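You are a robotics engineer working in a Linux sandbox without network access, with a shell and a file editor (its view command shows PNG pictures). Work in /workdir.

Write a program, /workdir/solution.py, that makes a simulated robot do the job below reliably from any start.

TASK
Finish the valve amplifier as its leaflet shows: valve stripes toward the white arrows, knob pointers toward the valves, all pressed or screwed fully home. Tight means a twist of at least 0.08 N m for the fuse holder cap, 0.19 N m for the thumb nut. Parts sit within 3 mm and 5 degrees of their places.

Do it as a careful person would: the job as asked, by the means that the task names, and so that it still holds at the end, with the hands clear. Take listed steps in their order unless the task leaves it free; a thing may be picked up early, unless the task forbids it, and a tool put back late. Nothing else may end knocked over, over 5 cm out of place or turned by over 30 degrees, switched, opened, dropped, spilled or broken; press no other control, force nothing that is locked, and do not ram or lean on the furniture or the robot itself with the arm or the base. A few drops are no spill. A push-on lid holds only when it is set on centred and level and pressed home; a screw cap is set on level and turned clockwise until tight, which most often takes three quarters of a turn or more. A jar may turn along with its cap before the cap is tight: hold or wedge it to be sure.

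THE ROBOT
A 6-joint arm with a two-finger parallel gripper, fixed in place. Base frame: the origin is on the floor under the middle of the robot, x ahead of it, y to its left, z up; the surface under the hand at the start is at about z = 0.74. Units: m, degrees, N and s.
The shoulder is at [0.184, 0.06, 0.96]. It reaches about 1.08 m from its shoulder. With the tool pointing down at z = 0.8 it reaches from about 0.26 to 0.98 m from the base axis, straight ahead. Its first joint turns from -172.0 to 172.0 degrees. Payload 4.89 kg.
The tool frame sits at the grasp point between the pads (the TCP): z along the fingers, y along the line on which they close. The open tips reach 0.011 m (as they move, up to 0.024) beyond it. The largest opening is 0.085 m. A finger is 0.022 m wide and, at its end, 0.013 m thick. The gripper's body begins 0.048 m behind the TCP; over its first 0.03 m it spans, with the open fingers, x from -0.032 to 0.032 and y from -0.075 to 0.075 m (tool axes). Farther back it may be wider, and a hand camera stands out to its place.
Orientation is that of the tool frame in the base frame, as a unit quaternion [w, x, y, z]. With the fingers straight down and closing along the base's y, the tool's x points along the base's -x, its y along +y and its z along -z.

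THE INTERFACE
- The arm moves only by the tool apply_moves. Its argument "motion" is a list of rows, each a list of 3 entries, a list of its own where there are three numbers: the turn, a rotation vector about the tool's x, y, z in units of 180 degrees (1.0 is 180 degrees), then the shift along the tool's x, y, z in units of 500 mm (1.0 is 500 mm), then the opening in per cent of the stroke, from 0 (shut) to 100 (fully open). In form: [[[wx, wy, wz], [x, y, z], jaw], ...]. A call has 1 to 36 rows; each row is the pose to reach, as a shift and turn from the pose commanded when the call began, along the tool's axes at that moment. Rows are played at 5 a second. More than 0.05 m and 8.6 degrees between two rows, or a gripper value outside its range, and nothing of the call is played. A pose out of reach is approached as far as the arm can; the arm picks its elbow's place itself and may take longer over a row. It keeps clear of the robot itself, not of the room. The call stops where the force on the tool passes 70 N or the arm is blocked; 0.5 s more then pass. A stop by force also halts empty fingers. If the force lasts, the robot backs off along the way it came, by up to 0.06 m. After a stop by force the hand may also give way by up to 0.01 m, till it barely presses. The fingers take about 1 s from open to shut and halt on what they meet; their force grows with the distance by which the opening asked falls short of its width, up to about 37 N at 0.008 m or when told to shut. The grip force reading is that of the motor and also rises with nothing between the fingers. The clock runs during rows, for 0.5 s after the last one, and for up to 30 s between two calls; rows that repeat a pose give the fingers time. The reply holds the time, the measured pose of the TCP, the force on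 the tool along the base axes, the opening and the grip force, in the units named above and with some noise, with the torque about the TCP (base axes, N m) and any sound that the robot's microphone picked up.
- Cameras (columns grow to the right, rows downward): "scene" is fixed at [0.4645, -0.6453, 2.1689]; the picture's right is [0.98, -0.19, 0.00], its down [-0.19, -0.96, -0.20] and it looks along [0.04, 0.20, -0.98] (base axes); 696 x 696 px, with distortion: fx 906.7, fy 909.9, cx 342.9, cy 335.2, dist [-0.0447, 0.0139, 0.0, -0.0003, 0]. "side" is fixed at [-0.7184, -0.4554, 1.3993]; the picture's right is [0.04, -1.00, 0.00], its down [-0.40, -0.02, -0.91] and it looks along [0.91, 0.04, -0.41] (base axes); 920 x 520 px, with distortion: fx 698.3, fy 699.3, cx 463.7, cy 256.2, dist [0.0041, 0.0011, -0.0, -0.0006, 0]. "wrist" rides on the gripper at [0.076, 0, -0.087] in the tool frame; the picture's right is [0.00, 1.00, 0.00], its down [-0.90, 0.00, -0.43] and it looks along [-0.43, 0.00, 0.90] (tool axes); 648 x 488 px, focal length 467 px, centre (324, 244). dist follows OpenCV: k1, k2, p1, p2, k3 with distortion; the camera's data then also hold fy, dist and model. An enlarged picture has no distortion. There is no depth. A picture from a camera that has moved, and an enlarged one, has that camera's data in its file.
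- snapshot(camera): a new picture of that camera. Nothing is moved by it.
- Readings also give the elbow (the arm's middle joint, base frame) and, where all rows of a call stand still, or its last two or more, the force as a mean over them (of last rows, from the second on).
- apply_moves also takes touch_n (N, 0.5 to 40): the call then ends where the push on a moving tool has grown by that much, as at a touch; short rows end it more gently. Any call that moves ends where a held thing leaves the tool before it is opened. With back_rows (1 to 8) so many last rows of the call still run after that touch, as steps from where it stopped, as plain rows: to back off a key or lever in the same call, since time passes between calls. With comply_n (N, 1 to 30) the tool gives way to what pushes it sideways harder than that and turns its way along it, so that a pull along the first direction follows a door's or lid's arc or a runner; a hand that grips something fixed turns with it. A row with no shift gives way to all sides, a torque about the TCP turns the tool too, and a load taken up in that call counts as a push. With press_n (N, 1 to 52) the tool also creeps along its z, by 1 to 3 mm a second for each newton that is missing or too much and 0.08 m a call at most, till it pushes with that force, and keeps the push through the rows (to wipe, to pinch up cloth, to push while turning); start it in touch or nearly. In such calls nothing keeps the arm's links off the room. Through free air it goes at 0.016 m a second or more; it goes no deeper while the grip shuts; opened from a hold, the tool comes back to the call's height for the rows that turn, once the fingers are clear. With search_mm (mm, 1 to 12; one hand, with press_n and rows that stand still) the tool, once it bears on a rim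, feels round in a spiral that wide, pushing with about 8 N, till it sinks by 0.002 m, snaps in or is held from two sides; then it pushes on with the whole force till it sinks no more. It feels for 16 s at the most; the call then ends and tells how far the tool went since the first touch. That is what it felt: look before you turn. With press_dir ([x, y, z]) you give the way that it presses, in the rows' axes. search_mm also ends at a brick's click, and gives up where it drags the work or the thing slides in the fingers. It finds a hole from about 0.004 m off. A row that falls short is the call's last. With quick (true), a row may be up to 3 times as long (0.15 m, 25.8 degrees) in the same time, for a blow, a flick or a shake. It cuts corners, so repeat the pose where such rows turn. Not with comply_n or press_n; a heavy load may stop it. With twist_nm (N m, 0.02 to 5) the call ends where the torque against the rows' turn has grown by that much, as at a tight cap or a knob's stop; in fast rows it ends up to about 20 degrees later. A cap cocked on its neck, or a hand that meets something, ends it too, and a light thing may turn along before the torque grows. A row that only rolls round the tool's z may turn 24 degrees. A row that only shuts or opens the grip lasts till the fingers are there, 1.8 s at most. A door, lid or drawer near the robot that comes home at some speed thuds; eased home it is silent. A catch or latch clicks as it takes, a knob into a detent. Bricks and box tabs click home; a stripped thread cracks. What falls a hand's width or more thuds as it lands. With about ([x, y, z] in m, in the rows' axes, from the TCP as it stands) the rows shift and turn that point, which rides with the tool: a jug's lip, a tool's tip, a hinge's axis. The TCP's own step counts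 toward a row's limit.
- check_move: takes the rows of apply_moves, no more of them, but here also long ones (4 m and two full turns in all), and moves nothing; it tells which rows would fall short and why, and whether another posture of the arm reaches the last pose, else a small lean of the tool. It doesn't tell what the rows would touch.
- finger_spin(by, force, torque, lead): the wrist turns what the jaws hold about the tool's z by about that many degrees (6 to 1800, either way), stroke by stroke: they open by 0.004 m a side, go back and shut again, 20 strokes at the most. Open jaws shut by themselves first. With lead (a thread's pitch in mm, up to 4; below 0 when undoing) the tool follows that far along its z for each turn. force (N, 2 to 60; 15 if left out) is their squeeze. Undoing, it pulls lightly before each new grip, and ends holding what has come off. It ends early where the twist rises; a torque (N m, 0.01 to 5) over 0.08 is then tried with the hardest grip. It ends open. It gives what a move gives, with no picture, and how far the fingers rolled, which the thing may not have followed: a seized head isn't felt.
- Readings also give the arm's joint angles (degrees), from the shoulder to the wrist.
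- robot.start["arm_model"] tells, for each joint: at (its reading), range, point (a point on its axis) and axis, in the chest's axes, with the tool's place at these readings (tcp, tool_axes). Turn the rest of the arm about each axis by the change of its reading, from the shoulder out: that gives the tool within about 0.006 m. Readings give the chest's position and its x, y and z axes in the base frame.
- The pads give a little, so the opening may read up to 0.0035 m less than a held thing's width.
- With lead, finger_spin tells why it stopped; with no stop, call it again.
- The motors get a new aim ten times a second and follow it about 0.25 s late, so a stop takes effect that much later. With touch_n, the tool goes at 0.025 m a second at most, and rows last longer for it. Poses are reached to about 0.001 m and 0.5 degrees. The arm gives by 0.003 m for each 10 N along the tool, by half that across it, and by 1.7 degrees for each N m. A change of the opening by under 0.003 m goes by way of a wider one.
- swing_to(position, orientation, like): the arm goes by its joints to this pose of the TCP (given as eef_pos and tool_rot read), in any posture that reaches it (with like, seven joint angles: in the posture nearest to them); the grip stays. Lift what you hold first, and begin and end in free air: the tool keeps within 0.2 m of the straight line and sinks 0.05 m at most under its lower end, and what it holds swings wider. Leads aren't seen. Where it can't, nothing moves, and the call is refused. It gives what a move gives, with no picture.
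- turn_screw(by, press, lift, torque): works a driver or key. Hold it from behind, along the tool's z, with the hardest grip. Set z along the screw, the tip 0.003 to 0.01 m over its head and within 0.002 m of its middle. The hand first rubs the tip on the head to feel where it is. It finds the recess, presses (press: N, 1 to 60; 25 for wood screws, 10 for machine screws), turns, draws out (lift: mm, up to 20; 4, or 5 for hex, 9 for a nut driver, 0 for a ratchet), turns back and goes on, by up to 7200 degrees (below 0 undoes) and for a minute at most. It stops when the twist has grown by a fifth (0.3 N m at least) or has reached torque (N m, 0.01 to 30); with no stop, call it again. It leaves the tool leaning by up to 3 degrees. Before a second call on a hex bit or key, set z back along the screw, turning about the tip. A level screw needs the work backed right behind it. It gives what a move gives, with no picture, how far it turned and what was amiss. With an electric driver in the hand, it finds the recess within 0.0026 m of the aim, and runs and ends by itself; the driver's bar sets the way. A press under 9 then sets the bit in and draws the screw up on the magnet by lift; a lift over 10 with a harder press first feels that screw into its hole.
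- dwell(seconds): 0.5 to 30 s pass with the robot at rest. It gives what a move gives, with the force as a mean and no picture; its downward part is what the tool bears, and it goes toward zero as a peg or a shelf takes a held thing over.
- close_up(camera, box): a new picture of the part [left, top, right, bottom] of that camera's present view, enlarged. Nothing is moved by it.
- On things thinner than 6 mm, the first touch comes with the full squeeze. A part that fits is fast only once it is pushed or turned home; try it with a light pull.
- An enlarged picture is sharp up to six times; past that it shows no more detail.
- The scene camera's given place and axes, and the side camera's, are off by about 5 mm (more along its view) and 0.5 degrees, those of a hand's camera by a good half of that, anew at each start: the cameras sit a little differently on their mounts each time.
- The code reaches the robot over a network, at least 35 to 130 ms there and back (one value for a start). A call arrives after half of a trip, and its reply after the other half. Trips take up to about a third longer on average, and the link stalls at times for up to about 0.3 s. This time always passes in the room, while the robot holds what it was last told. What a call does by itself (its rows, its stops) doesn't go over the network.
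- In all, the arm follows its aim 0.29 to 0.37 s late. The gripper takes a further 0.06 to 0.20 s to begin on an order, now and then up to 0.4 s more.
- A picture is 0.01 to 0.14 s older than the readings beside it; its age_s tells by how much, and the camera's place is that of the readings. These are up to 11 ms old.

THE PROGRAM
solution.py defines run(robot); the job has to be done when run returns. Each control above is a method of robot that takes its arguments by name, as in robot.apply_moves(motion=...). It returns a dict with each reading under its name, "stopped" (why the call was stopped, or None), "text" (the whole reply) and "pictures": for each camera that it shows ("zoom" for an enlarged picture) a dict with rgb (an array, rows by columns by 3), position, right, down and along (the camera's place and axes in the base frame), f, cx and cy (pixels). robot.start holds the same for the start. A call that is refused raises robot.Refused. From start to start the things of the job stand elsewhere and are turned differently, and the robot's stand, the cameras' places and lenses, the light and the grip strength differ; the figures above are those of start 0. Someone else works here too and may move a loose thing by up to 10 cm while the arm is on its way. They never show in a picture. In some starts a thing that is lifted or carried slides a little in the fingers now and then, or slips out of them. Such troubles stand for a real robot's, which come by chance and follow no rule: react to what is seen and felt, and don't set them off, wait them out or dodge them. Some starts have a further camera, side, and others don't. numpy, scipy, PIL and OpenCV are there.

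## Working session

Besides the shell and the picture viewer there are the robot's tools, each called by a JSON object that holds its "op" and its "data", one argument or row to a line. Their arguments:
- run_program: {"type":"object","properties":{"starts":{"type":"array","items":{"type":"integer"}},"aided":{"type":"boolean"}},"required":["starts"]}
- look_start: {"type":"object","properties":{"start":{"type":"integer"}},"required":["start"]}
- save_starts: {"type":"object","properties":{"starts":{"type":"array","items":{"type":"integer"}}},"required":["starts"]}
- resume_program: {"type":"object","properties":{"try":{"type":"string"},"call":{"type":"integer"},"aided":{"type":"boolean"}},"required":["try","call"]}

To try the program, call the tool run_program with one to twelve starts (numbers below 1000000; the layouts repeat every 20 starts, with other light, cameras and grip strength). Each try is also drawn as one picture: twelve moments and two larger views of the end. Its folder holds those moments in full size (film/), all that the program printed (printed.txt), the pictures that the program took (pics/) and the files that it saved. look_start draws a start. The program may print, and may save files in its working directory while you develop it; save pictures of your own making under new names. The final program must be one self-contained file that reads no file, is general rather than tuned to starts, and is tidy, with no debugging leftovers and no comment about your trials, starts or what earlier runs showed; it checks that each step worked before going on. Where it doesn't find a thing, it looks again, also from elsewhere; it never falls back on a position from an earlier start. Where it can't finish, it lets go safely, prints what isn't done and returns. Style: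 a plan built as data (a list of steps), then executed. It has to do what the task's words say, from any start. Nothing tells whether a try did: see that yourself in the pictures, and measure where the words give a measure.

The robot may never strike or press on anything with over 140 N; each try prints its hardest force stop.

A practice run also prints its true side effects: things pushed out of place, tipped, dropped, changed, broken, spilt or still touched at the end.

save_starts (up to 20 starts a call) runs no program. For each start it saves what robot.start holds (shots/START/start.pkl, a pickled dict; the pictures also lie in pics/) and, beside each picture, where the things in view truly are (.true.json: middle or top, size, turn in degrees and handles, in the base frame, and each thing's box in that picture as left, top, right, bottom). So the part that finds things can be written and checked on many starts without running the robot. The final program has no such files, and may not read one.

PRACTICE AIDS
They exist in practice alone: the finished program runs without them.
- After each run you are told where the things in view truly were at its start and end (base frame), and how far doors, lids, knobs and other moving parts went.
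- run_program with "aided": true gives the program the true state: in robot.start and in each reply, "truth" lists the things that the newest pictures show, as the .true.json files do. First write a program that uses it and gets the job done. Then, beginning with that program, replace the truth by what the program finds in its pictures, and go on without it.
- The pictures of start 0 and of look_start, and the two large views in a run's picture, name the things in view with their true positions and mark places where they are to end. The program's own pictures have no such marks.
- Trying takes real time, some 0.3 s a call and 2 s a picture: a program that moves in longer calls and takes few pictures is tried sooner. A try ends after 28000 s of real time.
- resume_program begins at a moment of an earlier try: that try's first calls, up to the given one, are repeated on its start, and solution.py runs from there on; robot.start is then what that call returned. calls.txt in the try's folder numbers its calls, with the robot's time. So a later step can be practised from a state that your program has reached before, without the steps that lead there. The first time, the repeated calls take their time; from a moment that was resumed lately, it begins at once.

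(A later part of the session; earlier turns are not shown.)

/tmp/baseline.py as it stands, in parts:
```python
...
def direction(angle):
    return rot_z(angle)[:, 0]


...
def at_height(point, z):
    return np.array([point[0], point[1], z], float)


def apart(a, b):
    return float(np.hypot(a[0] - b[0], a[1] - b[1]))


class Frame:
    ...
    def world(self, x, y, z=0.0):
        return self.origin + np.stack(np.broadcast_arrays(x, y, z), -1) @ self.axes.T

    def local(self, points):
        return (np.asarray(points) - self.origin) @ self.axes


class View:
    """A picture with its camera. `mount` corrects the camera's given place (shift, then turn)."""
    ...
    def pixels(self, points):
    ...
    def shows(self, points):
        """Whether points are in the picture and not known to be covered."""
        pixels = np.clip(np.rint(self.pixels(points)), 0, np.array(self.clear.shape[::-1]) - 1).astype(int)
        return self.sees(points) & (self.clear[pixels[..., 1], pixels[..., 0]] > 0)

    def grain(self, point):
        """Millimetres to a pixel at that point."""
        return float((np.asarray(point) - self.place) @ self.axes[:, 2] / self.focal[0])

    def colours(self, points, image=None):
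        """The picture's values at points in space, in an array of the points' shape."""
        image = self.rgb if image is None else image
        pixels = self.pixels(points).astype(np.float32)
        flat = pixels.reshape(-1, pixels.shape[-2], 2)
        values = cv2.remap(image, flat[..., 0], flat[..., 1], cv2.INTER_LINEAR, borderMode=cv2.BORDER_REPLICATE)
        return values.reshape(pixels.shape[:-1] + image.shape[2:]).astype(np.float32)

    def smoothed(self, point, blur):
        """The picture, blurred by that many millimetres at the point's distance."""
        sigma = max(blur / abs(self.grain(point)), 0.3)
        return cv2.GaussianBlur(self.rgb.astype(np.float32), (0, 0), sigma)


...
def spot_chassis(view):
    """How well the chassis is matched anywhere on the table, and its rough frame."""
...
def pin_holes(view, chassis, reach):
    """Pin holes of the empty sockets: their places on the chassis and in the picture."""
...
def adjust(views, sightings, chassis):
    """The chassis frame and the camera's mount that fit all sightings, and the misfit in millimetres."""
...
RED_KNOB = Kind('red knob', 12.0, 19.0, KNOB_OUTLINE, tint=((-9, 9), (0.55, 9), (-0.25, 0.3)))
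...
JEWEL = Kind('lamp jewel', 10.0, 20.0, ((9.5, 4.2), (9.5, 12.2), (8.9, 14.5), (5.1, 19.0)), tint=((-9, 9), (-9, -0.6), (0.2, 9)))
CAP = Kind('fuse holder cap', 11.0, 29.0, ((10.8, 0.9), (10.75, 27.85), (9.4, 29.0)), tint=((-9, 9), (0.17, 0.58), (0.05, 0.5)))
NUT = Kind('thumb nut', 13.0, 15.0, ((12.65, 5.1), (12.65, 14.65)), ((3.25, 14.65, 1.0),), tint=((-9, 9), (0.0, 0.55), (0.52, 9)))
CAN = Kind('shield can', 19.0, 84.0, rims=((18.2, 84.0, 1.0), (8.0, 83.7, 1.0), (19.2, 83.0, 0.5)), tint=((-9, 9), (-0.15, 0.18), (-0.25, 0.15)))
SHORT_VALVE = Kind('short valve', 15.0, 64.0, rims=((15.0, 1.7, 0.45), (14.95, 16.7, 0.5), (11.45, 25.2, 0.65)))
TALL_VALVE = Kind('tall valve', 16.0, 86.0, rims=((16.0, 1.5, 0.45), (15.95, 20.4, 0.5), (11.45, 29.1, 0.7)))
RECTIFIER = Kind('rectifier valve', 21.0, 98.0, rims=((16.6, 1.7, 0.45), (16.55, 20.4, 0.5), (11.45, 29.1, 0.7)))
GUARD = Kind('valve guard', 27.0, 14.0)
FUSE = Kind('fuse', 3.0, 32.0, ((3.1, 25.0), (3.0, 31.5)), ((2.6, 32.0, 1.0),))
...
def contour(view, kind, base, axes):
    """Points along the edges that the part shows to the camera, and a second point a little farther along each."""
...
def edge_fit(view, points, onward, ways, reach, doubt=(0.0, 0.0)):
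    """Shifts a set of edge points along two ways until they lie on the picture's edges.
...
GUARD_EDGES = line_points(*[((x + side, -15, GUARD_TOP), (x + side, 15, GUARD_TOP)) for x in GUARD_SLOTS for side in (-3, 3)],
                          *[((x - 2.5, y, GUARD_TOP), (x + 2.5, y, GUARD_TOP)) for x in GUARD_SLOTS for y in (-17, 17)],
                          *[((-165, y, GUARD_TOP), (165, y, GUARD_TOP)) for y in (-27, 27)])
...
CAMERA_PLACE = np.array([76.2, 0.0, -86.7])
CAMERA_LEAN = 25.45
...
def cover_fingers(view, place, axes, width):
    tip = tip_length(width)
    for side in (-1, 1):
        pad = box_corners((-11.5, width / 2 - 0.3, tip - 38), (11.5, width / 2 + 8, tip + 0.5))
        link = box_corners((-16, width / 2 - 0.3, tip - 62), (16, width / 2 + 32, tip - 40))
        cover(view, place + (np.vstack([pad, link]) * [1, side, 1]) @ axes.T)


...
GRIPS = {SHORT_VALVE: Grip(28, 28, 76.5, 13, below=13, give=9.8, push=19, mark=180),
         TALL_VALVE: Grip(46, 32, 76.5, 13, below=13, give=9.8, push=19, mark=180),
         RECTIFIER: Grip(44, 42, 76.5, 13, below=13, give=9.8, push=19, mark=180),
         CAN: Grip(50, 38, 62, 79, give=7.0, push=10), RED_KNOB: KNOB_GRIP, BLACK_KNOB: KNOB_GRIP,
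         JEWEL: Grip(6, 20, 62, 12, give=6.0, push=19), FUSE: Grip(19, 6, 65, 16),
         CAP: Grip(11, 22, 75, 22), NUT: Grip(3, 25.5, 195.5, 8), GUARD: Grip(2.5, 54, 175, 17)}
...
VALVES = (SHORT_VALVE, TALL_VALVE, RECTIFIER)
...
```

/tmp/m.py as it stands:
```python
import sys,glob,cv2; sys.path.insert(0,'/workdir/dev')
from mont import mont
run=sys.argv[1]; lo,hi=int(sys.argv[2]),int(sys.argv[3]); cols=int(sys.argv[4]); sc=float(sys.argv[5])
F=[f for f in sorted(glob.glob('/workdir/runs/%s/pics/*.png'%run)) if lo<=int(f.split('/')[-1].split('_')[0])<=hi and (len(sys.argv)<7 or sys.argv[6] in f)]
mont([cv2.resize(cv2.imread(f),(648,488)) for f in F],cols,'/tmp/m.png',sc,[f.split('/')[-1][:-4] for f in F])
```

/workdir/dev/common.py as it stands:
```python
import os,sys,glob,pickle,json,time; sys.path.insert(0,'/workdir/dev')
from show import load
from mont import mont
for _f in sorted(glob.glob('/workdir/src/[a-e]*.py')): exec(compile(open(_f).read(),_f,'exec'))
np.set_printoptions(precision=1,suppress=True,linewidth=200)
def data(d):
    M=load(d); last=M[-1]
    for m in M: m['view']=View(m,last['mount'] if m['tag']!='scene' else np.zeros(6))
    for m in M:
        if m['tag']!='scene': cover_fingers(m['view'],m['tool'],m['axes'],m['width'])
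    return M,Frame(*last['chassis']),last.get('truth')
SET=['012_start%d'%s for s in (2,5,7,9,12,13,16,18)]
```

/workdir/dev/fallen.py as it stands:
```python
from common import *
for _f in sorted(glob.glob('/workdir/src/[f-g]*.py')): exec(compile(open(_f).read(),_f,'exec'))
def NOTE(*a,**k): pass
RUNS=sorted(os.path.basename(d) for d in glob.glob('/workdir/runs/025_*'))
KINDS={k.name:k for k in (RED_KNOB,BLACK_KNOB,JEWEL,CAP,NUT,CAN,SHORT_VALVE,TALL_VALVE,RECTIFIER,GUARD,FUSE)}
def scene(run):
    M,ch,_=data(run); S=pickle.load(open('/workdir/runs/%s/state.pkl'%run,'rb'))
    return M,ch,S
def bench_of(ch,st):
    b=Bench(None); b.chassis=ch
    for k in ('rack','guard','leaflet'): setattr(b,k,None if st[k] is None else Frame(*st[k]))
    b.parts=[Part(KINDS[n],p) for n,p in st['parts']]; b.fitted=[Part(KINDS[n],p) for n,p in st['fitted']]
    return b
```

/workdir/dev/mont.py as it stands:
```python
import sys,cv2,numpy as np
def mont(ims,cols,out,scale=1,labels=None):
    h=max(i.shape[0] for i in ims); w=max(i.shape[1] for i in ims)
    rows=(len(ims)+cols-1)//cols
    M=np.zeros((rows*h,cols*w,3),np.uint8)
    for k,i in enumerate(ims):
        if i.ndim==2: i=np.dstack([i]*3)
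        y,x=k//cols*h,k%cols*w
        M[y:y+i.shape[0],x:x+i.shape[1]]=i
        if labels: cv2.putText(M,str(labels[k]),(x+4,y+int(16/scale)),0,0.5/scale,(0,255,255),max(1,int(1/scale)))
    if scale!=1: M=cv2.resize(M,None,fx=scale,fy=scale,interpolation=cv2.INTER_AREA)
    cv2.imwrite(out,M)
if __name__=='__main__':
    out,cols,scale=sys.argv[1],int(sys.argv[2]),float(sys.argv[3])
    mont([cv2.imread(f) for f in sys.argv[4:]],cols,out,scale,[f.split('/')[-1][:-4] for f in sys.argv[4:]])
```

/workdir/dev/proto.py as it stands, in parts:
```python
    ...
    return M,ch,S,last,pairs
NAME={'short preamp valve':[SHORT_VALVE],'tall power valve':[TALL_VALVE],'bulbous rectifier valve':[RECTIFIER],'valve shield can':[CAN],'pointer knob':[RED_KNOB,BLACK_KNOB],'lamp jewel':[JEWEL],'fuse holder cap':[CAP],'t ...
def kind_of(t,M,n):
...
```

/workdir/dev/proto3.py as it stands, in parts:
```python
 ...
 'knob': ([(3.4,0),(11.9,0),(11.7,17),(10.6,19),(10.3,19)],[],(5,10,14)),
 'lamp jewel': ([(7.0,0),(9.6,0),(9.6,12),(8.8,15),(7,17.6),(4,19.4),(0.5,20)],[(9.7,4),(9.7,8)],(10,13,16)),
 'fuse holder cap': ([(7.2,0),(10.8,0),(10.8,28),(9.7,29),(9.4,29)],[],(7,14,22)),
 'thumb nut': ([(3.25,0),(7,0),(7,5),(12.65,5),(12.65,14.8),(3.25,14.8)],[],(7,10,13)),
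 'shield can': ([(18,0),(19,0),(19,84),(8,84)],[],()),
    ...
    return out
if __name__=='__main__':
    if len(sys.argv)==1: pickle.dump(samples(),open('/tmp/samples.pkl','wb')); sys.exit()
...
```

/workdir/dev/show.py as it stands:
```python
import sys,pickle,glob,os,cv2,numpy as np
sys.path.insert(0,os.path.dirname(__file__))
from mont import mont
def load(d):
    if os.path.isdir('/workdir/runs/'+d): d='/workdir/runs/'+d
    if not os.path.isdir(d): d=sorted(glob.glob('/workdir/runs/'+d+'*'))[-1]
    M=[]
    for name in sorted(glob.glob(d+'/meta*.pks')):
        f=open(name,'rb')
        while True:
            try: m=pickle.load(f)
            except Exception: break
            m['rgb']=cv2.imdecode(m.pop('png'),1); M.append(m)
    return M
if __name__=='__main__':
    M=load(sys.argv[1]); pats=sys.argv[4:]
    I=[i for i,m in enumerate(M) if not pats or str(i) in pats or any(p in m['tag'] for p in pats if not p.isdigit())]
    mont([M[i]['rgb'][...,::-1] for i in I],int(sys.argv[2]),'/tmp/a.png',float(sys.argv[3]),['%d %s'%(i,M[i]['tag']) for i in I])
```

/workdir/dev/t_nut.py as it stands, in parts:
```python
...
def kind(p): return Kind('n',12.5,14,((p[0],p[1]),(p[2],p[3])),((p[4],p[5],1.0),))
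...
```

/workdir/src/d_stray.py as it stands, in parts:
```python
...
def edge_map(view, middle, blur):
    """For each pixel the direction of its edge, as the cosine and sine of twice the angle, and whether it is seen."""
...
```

View /workdir/runs/026_start106/film.png

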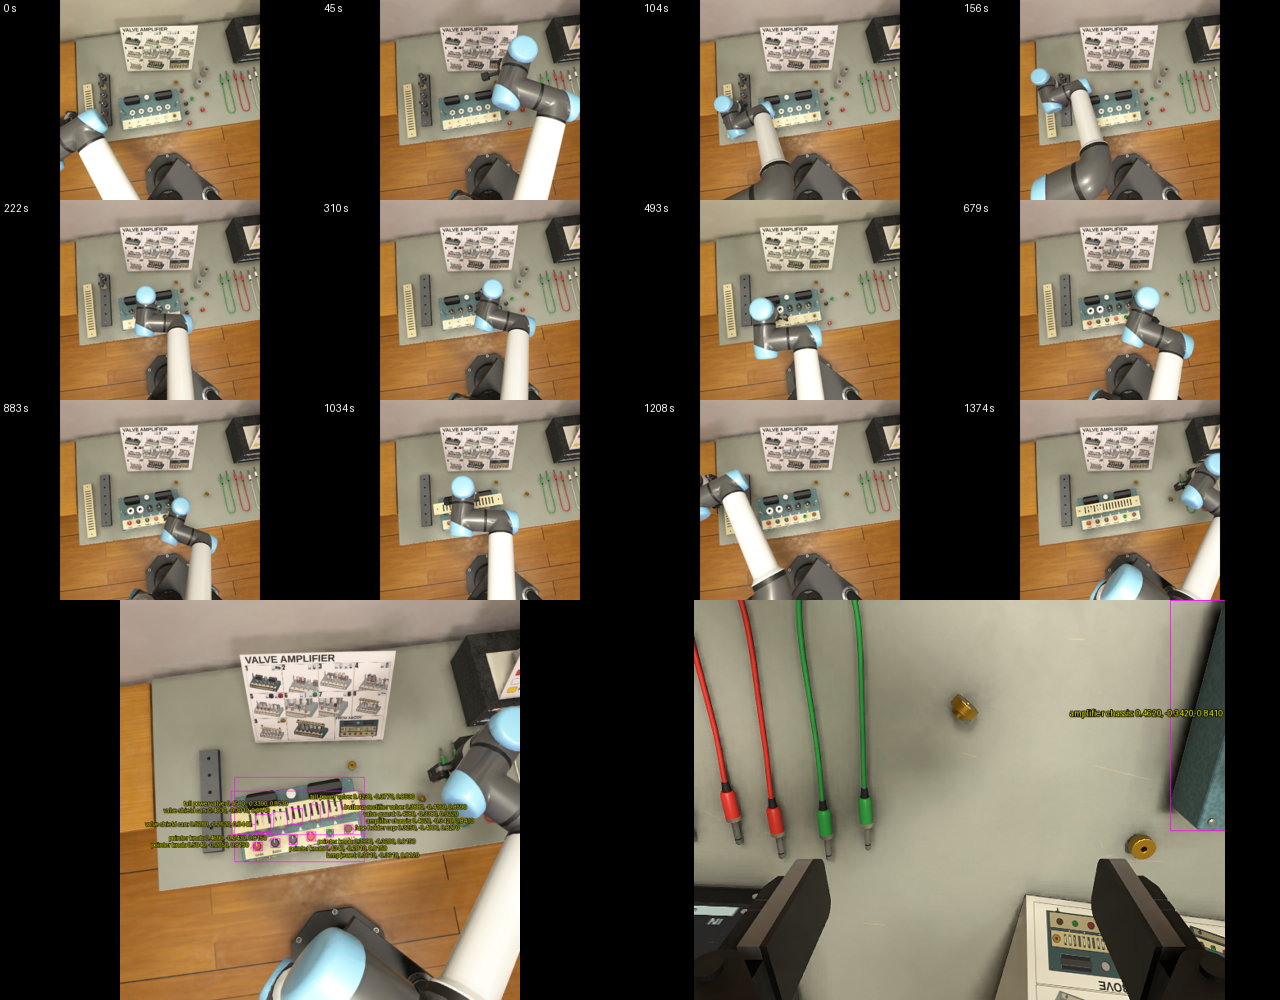

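```bash
cd /workdir; python3 /tmp/m.py 026_start106 591 684 5 0.45; cp /tmp/m.png /tmp/m1.png; python3 /tmp/m.py 026_start117 725 758 4 0.5
```

```text
(no output)
```

View /tmp/m1.png

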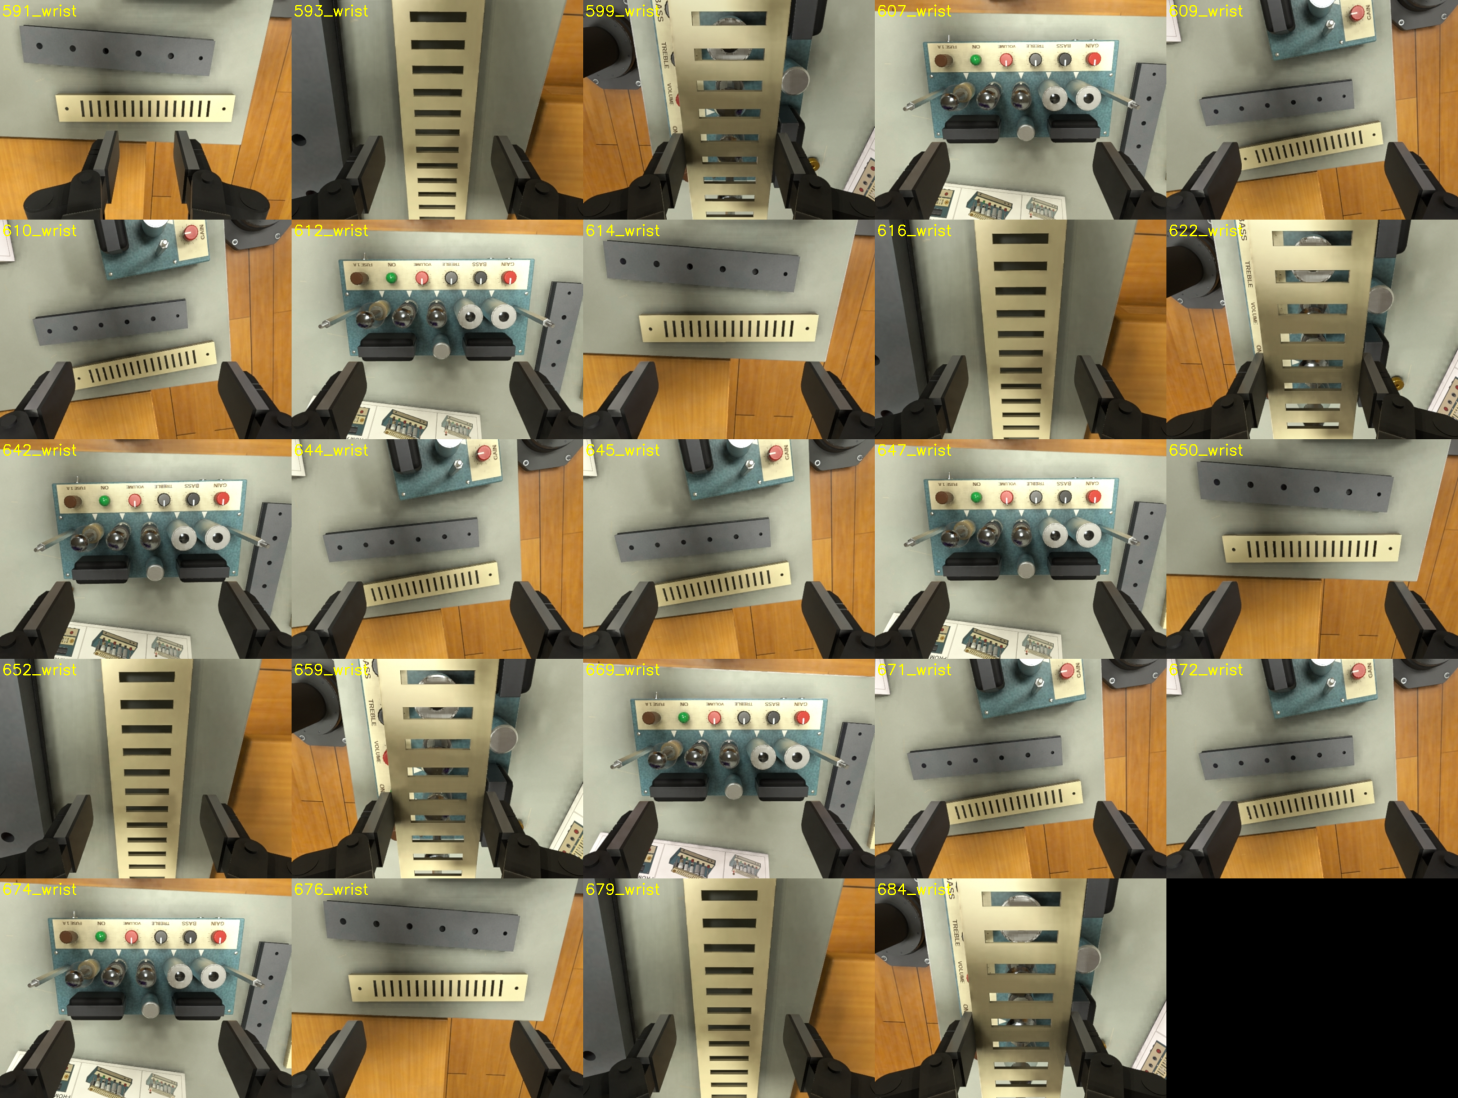

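View /tmp/m.png

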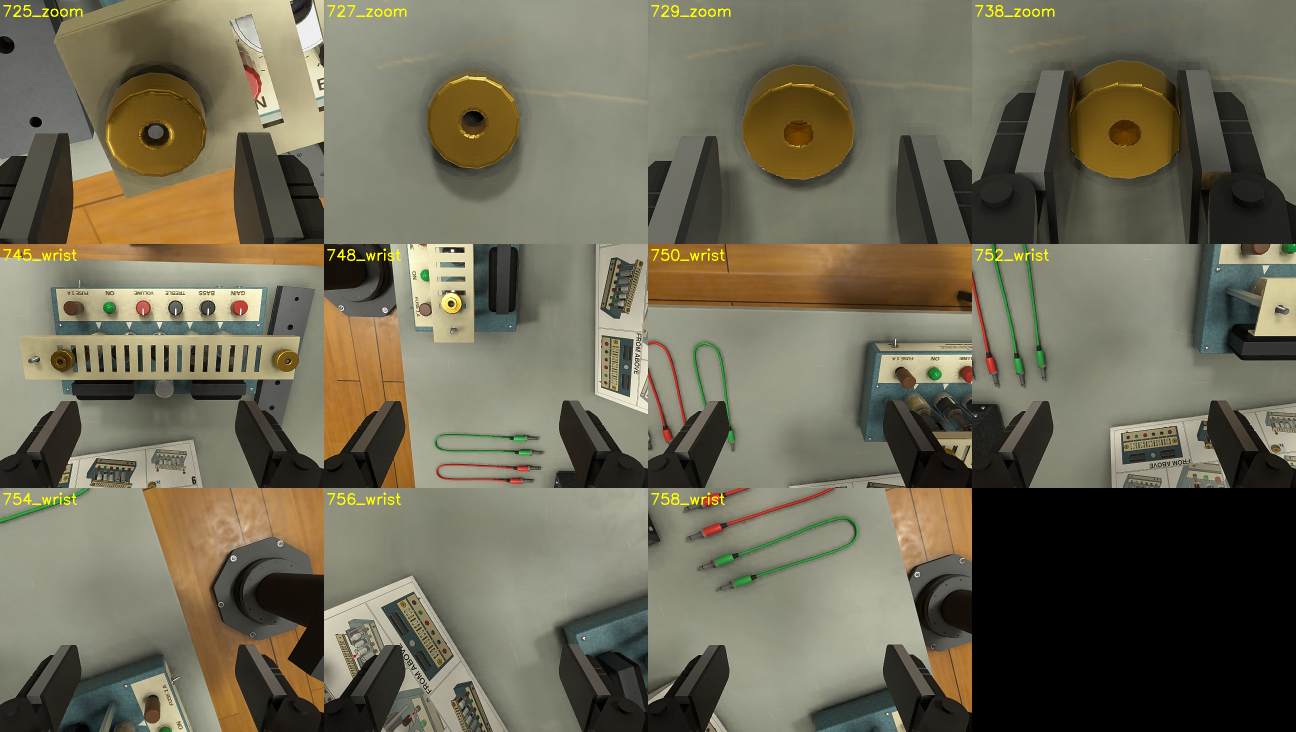

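```bash
cd /workdir/dev; cat > plain.py <<'E'
from fallen import *
def plain(run):
    """pictures of a run without logging: dict number -> view (with tool pose), chassis"""
    P={}
    for f in sorted(glob.glob('/workdir/runs/%s/pics/*.json'%run)):
        n,cam=os.path.basename(f)[:-5].split('_')
        if cam in('wrist','zoom') and int(n)>0:
            p=json.load(open(f)); p['rgb']=cv2.imread(f[:-4]+'png')[...,::-1].copy(); p['cam']=cam; P[int(n)]=p
    K=sorted(P); _,ch=spot_chassis(View(P[K[0]])); views=[View(P[k]) for k in K[1:9]]
    for reach in (16,2): ch,mount,err=adjust(views,[pin_holes(v,ch,reach) for v in views],ch)
    V={}
    for k,p in P.items():
        v=V[k]=View(p,mount); s,c=np.sin(np.radians(CAMERA_LEAN)),np.cos(np.radians(CAMERA_LEAN))
        v.tool_axes=v.given_axes@np.array([[0,1,0],[-c,0,-s],[-s,0,c]]); v.tool=v.given_place-v.tool_axes@CAMERA_PLACE; v.cam=p['cam']
    return V,ch
def lsq_pose(view, points, onward, base, axes, free, spans=(6,3,1.5,1)):
    pass
E
cat > t_g.py <<'E'
from plain import *
from scipy.optimize import minimize
def rate(view,emap,base,axes):
    p,o=GUARD_EDGES; a=view.pixels(base+p@axes.T); d=view.pixels(base+o@axes.T)-a
    e=cv2.remap(emap,a[None].astype(np.float32),None,cv2.INTER_LINEAR)[0]; dx,dy=d.T
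    return ((e[:,0]*(dy*dy-dx*dx)-2*e[:,1]*dx*dy)/(dx*dx+dy*dy)).sum()/(e[:,2].sum()+10)
for run,ks in (('026_start106',(599,622,659,684)),('026_start103',None)):
    V,ch=plain(run)
    if ks is None: ks=[k for k,v in V.items() if v.cam=='wrist' and k>560 and 215<ch.local(v.tool)[2]<243 and np.hypot(*ch.local(v.tool)[:2])<10]
    for k in ks:
        v=V[k]; cover_fingers(v,v.tool,v.tool_axes,53); up=v.tool_axes*[-1,1,-1]; g=GRIPS[GUARD]
        def pose(x):
            A=up@Rotation.from_euler('zy',[x[3],x[4]],degrees=True).as_matrix(); return v.tool+up@(x[:3]+[0,0,14-g.height])-A[:,2]*14,A
        E=[edge_map(v,v.tool,b) for b in (1.2,0.4)]
        best=[]
        for pitch in range(-15,16,3):
            for dz in (0,-3,-6):
              for dx in (-4,0,4):
                x=np.array([dx,0,dz,0,pitch],float); best.append((rate(v,E[0],*pose(x)),x))
        out=[]
        for _,x in sorted(best,key=lambda b:-b[0])[:6]:
            for e in E: r=minimize(lambda x:-rate(v,e,*pose(x)),x,method='Nelder-Mead',options=dict(initial_simplex=np.vstack([x,x+np.eye(5)]),xatol=0.02,fatol=1e-3)); x=r.x
            out.append((-r.fun,x))
        s,x=max(out,key=lambda o:o[0]); print(run,k,'%.2f'%s,'dx dy dz yaw pitch',x, ch.local(v.tool))
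E
python3 t_g.py
```

```text
026_start106 599 0.68 dx dy dz yaw pitch [-0.4  0.3 -7.   0.1 -0.5] [ -0.6  -0.2 239. ]
026_start106 622 0.69 dx dy dz yaw pitch [-0.4  0.2 -0.5  0.  -0.6] [ -0.2  -0.3 238.6]
026_start106 659 0.70 dx dy dz yaw pitch [-0.2  0.3 -7.5 -0.  -0.9] [ -4.1   4.2 237.2]
026_start106 684 0.68 dx dy dz yaw pitch [ 0.3  0.2 -1.7 -0.3 -0.1] [ -4.5   2.7 238.4]
026_start103 639 0.76 dx dy dz yaw pitch [ 0.8  0.1 -4.9  0.1 -0.2] [ -0.8  -0.7 239.2]
026_start103 669 0.75 dx dy dz yaw pitch [-0.3  0.  -0.4  0.  -0.3] [ -1.1   1.3 238.4]
```

```bash
cd /workdir/dev; cat > t_faint.py <<'E'
from plain import *
def agree(view,points,onward,shift):
    P=points+shift; mid=P.mean(0); blur=max(0.2,0.8*view.grain(mid))
    logs=np.log(view.smoothed(mid,blur)+10.0)
    dx,dy=(cv2.Sobel(logs,cv2.CV_32F,*a,scale=blur/view.grain(mid)/8) for a in((1,0),(0,1)))
    T=cv2.GaussianBlur(np.dstack([(dx*dx).mean(2),(dy*dy).mean(2),(dx*dy).mean(2)]),(0,0),1.0*blur/view.grain(mid))
    sh=view.shows(P); xx,yy,xy=view.colours(P[None],T)[0].T; ex,ey=(view.pixels(onward+shift)-view.pixels(P)).T
    a=((xx-yy)*(ey*ey-ex*ex)-4*xy*ex*ey)/(ex*ex+ey*ey)/(xx+yy+0.008**2)
    return a[sh].mean() if sh.any() else 0
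def both(view,kind,base,reach):
    p,o=contour(view,kind,base,np.eye(3)); s,sh=edge_fit(view,p,o,np.eye(3),reach); return s,agree(view,p,o,sh),sh
if __name__=='__main__':
    np.set_printoptions(precision=2)
    V,ch=plain('026_start119')
    for k in (205,207,233,247,261,275,289,303):
        b=np.array([429,-730,ch.origin[2]]) if k>210 else np.array([456,-665,ch.origin[2]])
        print(k,*both(V[k],CAN,b,6.0))
    rng=np.random.default_rng(0); R={}
    for run in sorted(glob.glob('/workdir/runs/020_*'))[:12]:
        M,ch,_=data(os.path.basename(run))
        for m in M:
            if not m['tag'].startswith('look_at<inspect') : continue
            v=m['view']; 
            c=[t for t in m['truth'] or [] if apart(1000*np.array(t['centre']),m['tool'])<10 and 'chassis' not in t['name']]
            if not c: continue
            t=c[0]; kind={'short preamp valve':SHORT_VALVE,'tall power valve':TALL_VALVE,'bulbous rectifier valve':RECTIFIER,'valve shield can':CAN,'pointer knob':RED_KNOB,'lamp jewel':JEWEL,'fuse holder cap':CAP,'thumb nut':NUT,'fuse':FUSE}[t['name']]
            b=at_height(1000*np.array(t['centre'])-m['bias'],ch.origin[2]+(20 if kind in VALVES else 4 if kind is FUSE else 0))
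            s,a,_=both(v,kind,b,3.0); s2,a2,_=both(v,kind,b+direction(rng.uniform(0,360))*rng.uniform(9,20),5.0)
            R.setdefault(kind.name,[]).append((s,a,s2,a2))
    for k,r in R.items():
        r=np.array(r); print(k,len(r),'true contrast',np.percentile(r[:,0],[0,10,50]),'agree',np.percentile(r[:,1],[0,10,50]),'| false contrast',np.percentile(r[:,2],[50,90,100]),'agree',np.percentile(r[:,3],[50,90,100]))
E
time python3 t_faint.py
```

```text
205 0.36665046215057373 0.8027886772974254 [ 0.85 -0.89  0.  ]
207 0.44263264536857605 0.870017843019285 [ 0.17 -0.98  0.  ]
233 0.3075016736984253 0.7707578295524141 [ 0.92 -0.72  0.  ]
247 0.2894076108932495 0.7440261693697612 [ 1.28 -0.44  0.  ]
261 0.3229261636734009 0.7812491141647129 [ 1.07 -0.87  0.  ]
275 0.3012736141681671 0.7485418113182227 [ 0.98 -0.56  0.  ]
289 0.30423033237457275 0.767115865214371 [ 1.24 -0.54  0.  ]
303 0.3144693076610565 0.763839725016325 [ 1.01 -0.59  0.  ]Traceback (most recent call last):
  File "/workdir/dev/t_faint.py", line 20, in <module>
    M,ch,_=data(os.path.basename(run))
           ~~~~^^^^^^^^^^^^^^^^^^^^^^^
  File "/workdir/dev/common.py", line 7, in data
    M=load(d); last=M[-1]
                    ~^^^^
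IndexError: list index out of range

real	0m17.190s
user	0m9.931s
sys	0m3.733s
```

```bash
cd /workdir; for r in 019 020 024 025; do for d in runs/${r}_*; do echo -n "$d:$(ls $d | grep -c meta) "; done; echo; done; ls runs/020_*/ | head -20; du -sh runs; df -h /workdir | tail -1
```

```text
runs/019_start0:0 runs/019_start1:0 runs/019_start2:0 runs/019_start25:0 runs/019_start27:1 runs/019_start37:0 runs/019_start4:0 runs/019_start6:0 
runs/020_start40:0 runs/020_start43:0 runs/020_start45:0 runs/020_start47:0 runs/020_start48:0 runs/020_start49:0 runs/020_start50:0 runs/020_start51:0 runs/020_start52:0 runs/020_start53:0 runs/020_start56:0 runs/020_start58:0 
runs/024_start7:3 
runs/025_start61:3 runs/025_start62:2 runs/025_start63:3 runs/025_start64:3 runs/025_start65:2 runs/025_start66:2 runs/025_start68:2 runs/025_start69:2 runs/025_start70:3 runs/025_start74:3 runs/025_start75:2 runs/025_start77:3 
runs/020_start40/:
calls.txt
film.png
log.txt
printed.txt
solution.py

runs/020_start43/:
calls.txt
film.png
log.txt
printed.txt
solution.py

runs/020_start45/:
calls.txt
film.png
log.txt
printed.txt
solution.py
2.3G	runs
/dev/vda        252G  4.7G   77G   6% /
```

```bash
cd /workdir/dev; sed -i "s#sorted(glob.glob('/workdir/runs/020_\*'))\[:12\]#sorted(glob.glob('/workdir/runs/02[45]_*'))#; s/^    V,ch=plain('026_start119')/    V,ch=None,None/; s/for k in (205,207,233,247,261,275,289,303):/for k in ():/" t_faint.py; time python3 t_faint.py
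```

```text
short valve 38 true contrast [0.55 0.57 0.6 ] agree [0.83 0.85 0.87] | false contrast [0.28 0.37 0.4 ] agree [0.41 0.63 0.73]
tall valve 42 true contrast [0.57 0.58 0.61] agree [0.85 0.86 0.9 ] | false contrast [0.28 0.36 0.41] agree [0.47 0.6  0.68]
rectifier valve 18 true contrast [0.54 0.55 0.56] agree [0.88 0.88 0.9 ] | false contrast [0.21 0.28 0.3 ] agree [0.31 0.6  0.61]
shield can 40 true contrast [0.37 0.38 0.43] agree [0.69 0.78 0.82] | false contrast [0.12 0.18 0.21] agree [0.11 0.19 0.45]
red knob 70 true contrast [0.54 0.57 0.62] agree [0.8  0.83 0.86] | false contrast [0.16 0.29 0.39] agree [0.08 0.5  0.8 ]
lamp jewel 18 true contrast [0.39 0.53 0.57] agree [0.37 0.91 0.93] | false contrast [0.17 0.27 0.33] agree [0.04 0.2  0.57]
fuse 8 true contrast [0.56 0.59 0.62] agree [0.78 0.8  0.83] | false contrast [0.21 0.33 0.37] agree [0.01 0.18 0.55]
fuse holder cap 13 true contrast [0.54 0.55 0.58] agree [0.89 0.89 0.91] | false contrast [0.15 0.23 0.3 ] agree [0.2  0.53 0.58]
thumb nut 2 true contrast [0.65 0.65 0.67] agree [0.9  0.9  0.91] | false contrast [0.18 0.18 0.19] agree [0.04 0.11 0.13]
real	1m33.468s
user	0m45.150s
sys	0m46.459s
```

View /tmp/b.png

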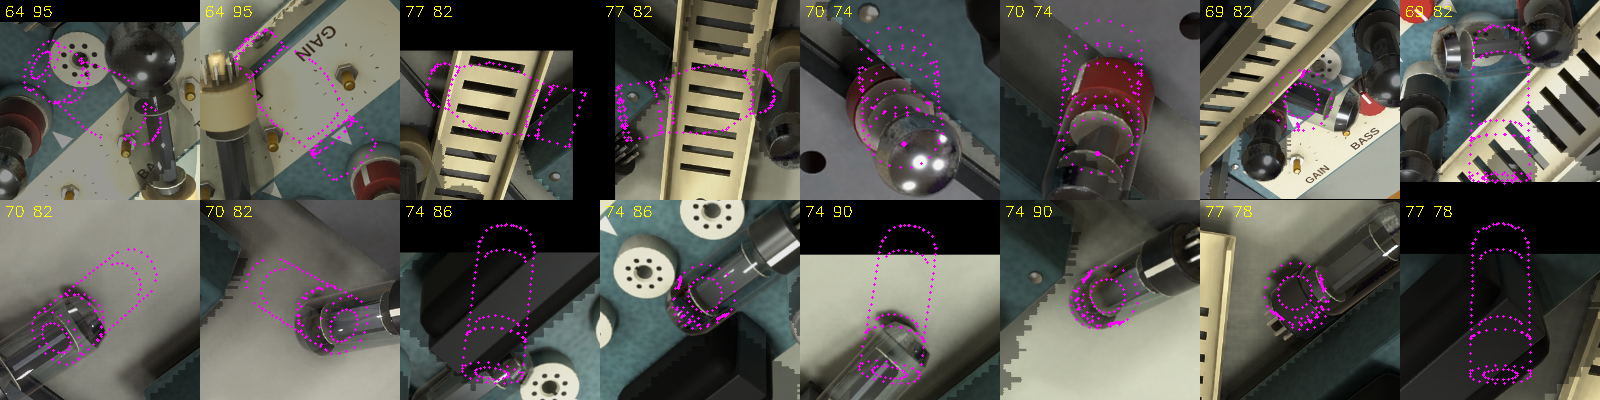

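View /tmp/a.png

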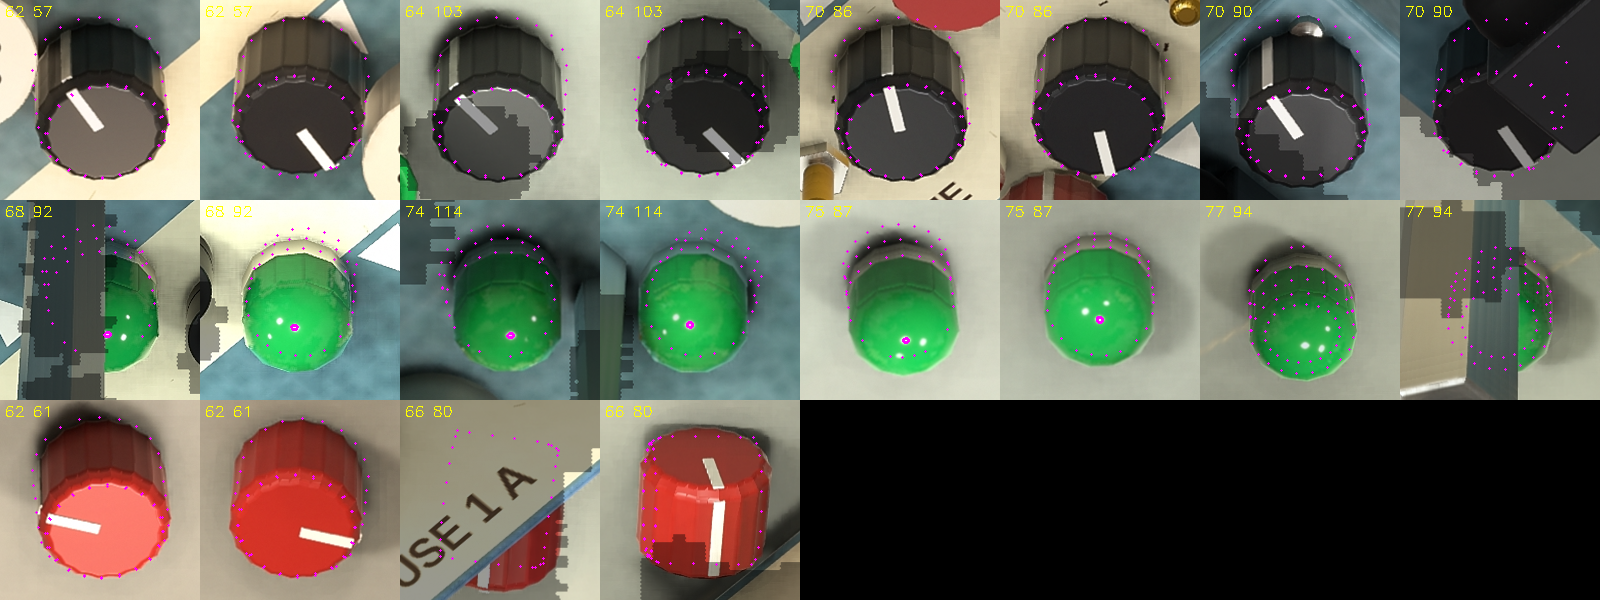

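```bash
cd /workdir; grep -h "DROP valve guard\|THING valve guard\|DROP thumb\|THING thumb" runs/025_*/log.txt | cut -c1-90 | paste - - | head -30; ls runs | tr '\n' ' ' | cut -c1-900; echo; cat dev/slides.py; grep -h "slipped\|left the tool" runs/0{1,2}*/log.txt | grep -v "!!" | cut -c1-150 | head -20
cat > /tmp/p.py <<'E'
import sys; sys.path.insert(0,'/workdir/dev')
from common import *
ims=[]
for s in range(0,20,2):
    st=pickle.load(open('/workdir/shots/%d/start.pkl'%s,'rb')); v=View(st['pictures']['scene']); _,ch=spot_chassis(v)
    x,y=np.meshgrid(np.arange(-500,900,3.5),np.arange(500,-350,-3.5)); im=v.colours(ch.world(x,y)).astype(np.uint8)[...,::-1].copy()
    for X in (400,500,600): cv2.line(im,(int((X+500)/3.5),0),(int((X+500)/3.5),300),(255,0,255),1)
    cv2.line(im,(0,int(500/3.5)),(400,int(500/3.5)),(255,0,255),1)
    ims.append(im)
mont(ims,4,'/tmp/m.png')
E
python3 /tmp/p.py
```

```text
DROP thumb nut at [328.9  59.6 128.3] 1 16	DROP thumb nut at [163.4  35.2 250.1] 8 10
DROP thumb nut at [-71.7  33.3 250.1] 11 14	DROP thumb nut at [292.6 170.7 128.3] 1 10
THING thumb nut [-30.4  45.1  69.3] 0	DROP valve guard at [-278.8  -23.1  245.7] 7 17
DROP thumb nut at [263.   88.2 209.5] 3 15	DROP thumb nut at [213.1  66.7 168.9] 2 17
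THING valve guard [-346.4   23.1   19.1] 172	DROP valve guard at [-184.8   14.6  245.7] 9 17
DROP thumb nut at [223.3   4.4 250.1] 6 9	THING valve guard [-296.3   21.5   22.1] 170
DROP valve guard at [-390.4   95.2  245.7] 4 15	DROP thumb nut at [213.  136.3 250.1] 5 15
THING valve guard [-390.5   96.6    7.2] 0	DROP thumb nut at [195.1  32.4 250.1] 8 17
DROP valve guard at [-317.5   15.5  245.7] 6 17	DROP thumb nut at [149.5 186.2 250.1] 8 17
THING valve guard [-347.9   12.1    7.1] 0	DROP valve guard at [-74.6  28.2 245.7] 12 15
DROP thumb nut at [ 65.7  34.1 250.1] 10 16	THING valve guard [-112.3   39.3  118.5] 146
DROP valve guard at [-275.2   60.5  245.7] 6 15	THING valve guard [-357.8   66.     6.6] 180
DROP valve guard at [-359.    34.2  207.1] 3 16	THING valve guard [-358.8   32.3    7.2] 0
DROP valve guard at [-188.1   59.6  245.7] 10 16	DROP thumb nut at [180.5 196.9 128.3] 1 10
THING valve guard [-227.6  103.8   27.3] 180	
002_start3 003_start3 004_start3 005_start3 006_start3 007_start3 008_start3 009_start3 010_start3 011_start0 011_start1 011_start2 011_start4 012_start12 012_start13 012_start16 012_start18 012_start2 012_start5 012_start7 012_start9 013_start12 013_start3 013_start5 013_start7 014_start3 014_start9 015_start0 015_start1 015_start10 015_start2 015_start4 015_start6 015_start8 015_start9 016_start0 016_start1 016_start10 016_start4 017_start0 017_start23 017_start25 017_start27 017_start31 017_start32 017_start34 017_start35 017_start37 017_start39 018_start37 019_start0 019_start1 019_start2 019_start25 019_start27 019_start37 019_start4 019_start6 020_start40 020_start43 020_start45 020_start47 020_start48 020_start49 020_start50 020_start51 020_start52 020_start53 020_start56 020_start58 021_start0 021_start1 021_start2 021_start3 021_start4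 021_start5 022_start10 022_start11 022_star

exec(open('/workdir/dev/rims.py').read())
for run in sys.argv[1:]:
    S=samples([os.path.basename(run)],('measure_hold',)); prev=None; n=0; out=[]
    for s in S:
        m=s['m']; ax=m['axes']*[-1,1,-1]; rel=(s['base']-m['tool'])@ax; y=s['truth']['yaw']-bearing(ax[:,0])
        if 'grasp' in s['tag']: prev=(rel,y,s['kind'],m['clock'])
        elif prev is not None and prev[2] is s['kind']:
            n+=1; d=rel-prev[0]
            if abs(d).max()>1.3 or s['truth']['tilt']>2 or abs(wrap(y-prev[1]))>3: out.append('%s #%d d=%s yaw %.0f tilt %d t=%.0f'%(s['kind'].name,s['i'],d,wrap(y-prev[1]),s['truth']['tilt'],m['clock']))
            prev=None
    print(os.path.basename(run),n,'; '.join(out))
travel<go<bring t 632.5 [150.   -2.5 247.3] h -0.3 F [0.5 0.5 0.4] Tz 0.04 w 0.2 23.4 ['heard: thud', 'stopped in row 13: the held thing left the tool
<run_path>.Trouble: the arm was stopped on its way: stopped in row 13: the held thing left the tool; the commanded pose is now the measured one
travel<go<set_guard t 1354.2 [-53.1 -10.3 299.2] h 80.1 F [0.4 1.4 1.2] Tz 0.0 w 28.6 0.9 ['stopped in row 17: the held thing left the tool; the comma
travel<go<see t 1223.6 [-11.    0.4 363.4] h -9.8 F [0.  0.5 0. ] Tz 0.04 w 13.2 0.8 ['heard: thud', 'stopped in row 8: the held thing left the tool; 
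travel<go<set_on t 992.2 [-351.   132.7  242. ] h -16.5 F [-0.2  1.1 -2.9] Tz 0.01 w 0.1 24.8 ['stopped in row 8: the held thing left the tool; the co
drop<_run_code t 681.9 [-351.7  -65.3  242.9] h 20.7 F [ 0.3  2.7 -1.3] Tz -0.03 w 0.0 27.9 ['stopped in row 8: the held thing left the tool; the comm
drop<_run_code t 338.6 [-223.2  117.9  301.9] h -25.0 F [-0.8 -2.8 -0.6] Tz 0.0 w 0.1 16.8 ['heard: thud', 'stopped in row 8: the held thing left the 
move t 1177.2 [-301.4   28.5   61.1] h -7.2 F [-0.2  0.5  0.1] Tz 0.04 w 0.1 17.8 ['stopped in row 8: the held thing left the tool; the commanded pose
travel<go<set_on t 347.8 [188.  143.  294.3] h 17.3 F [ 0.1 -0.7 -1.7] Tz 0.03 w 0.0 18.3 ['heard: thud', 'stopped in row 9: the held thing left the t
move t 1309.5 [-297.1    4.7   57.9] h 17.0 F [-0.7 -0.3  0.5] Tz -0.01 w 0.1 20.8 ['stopped in row 6: the held thing left the tool; the commanded pos
```

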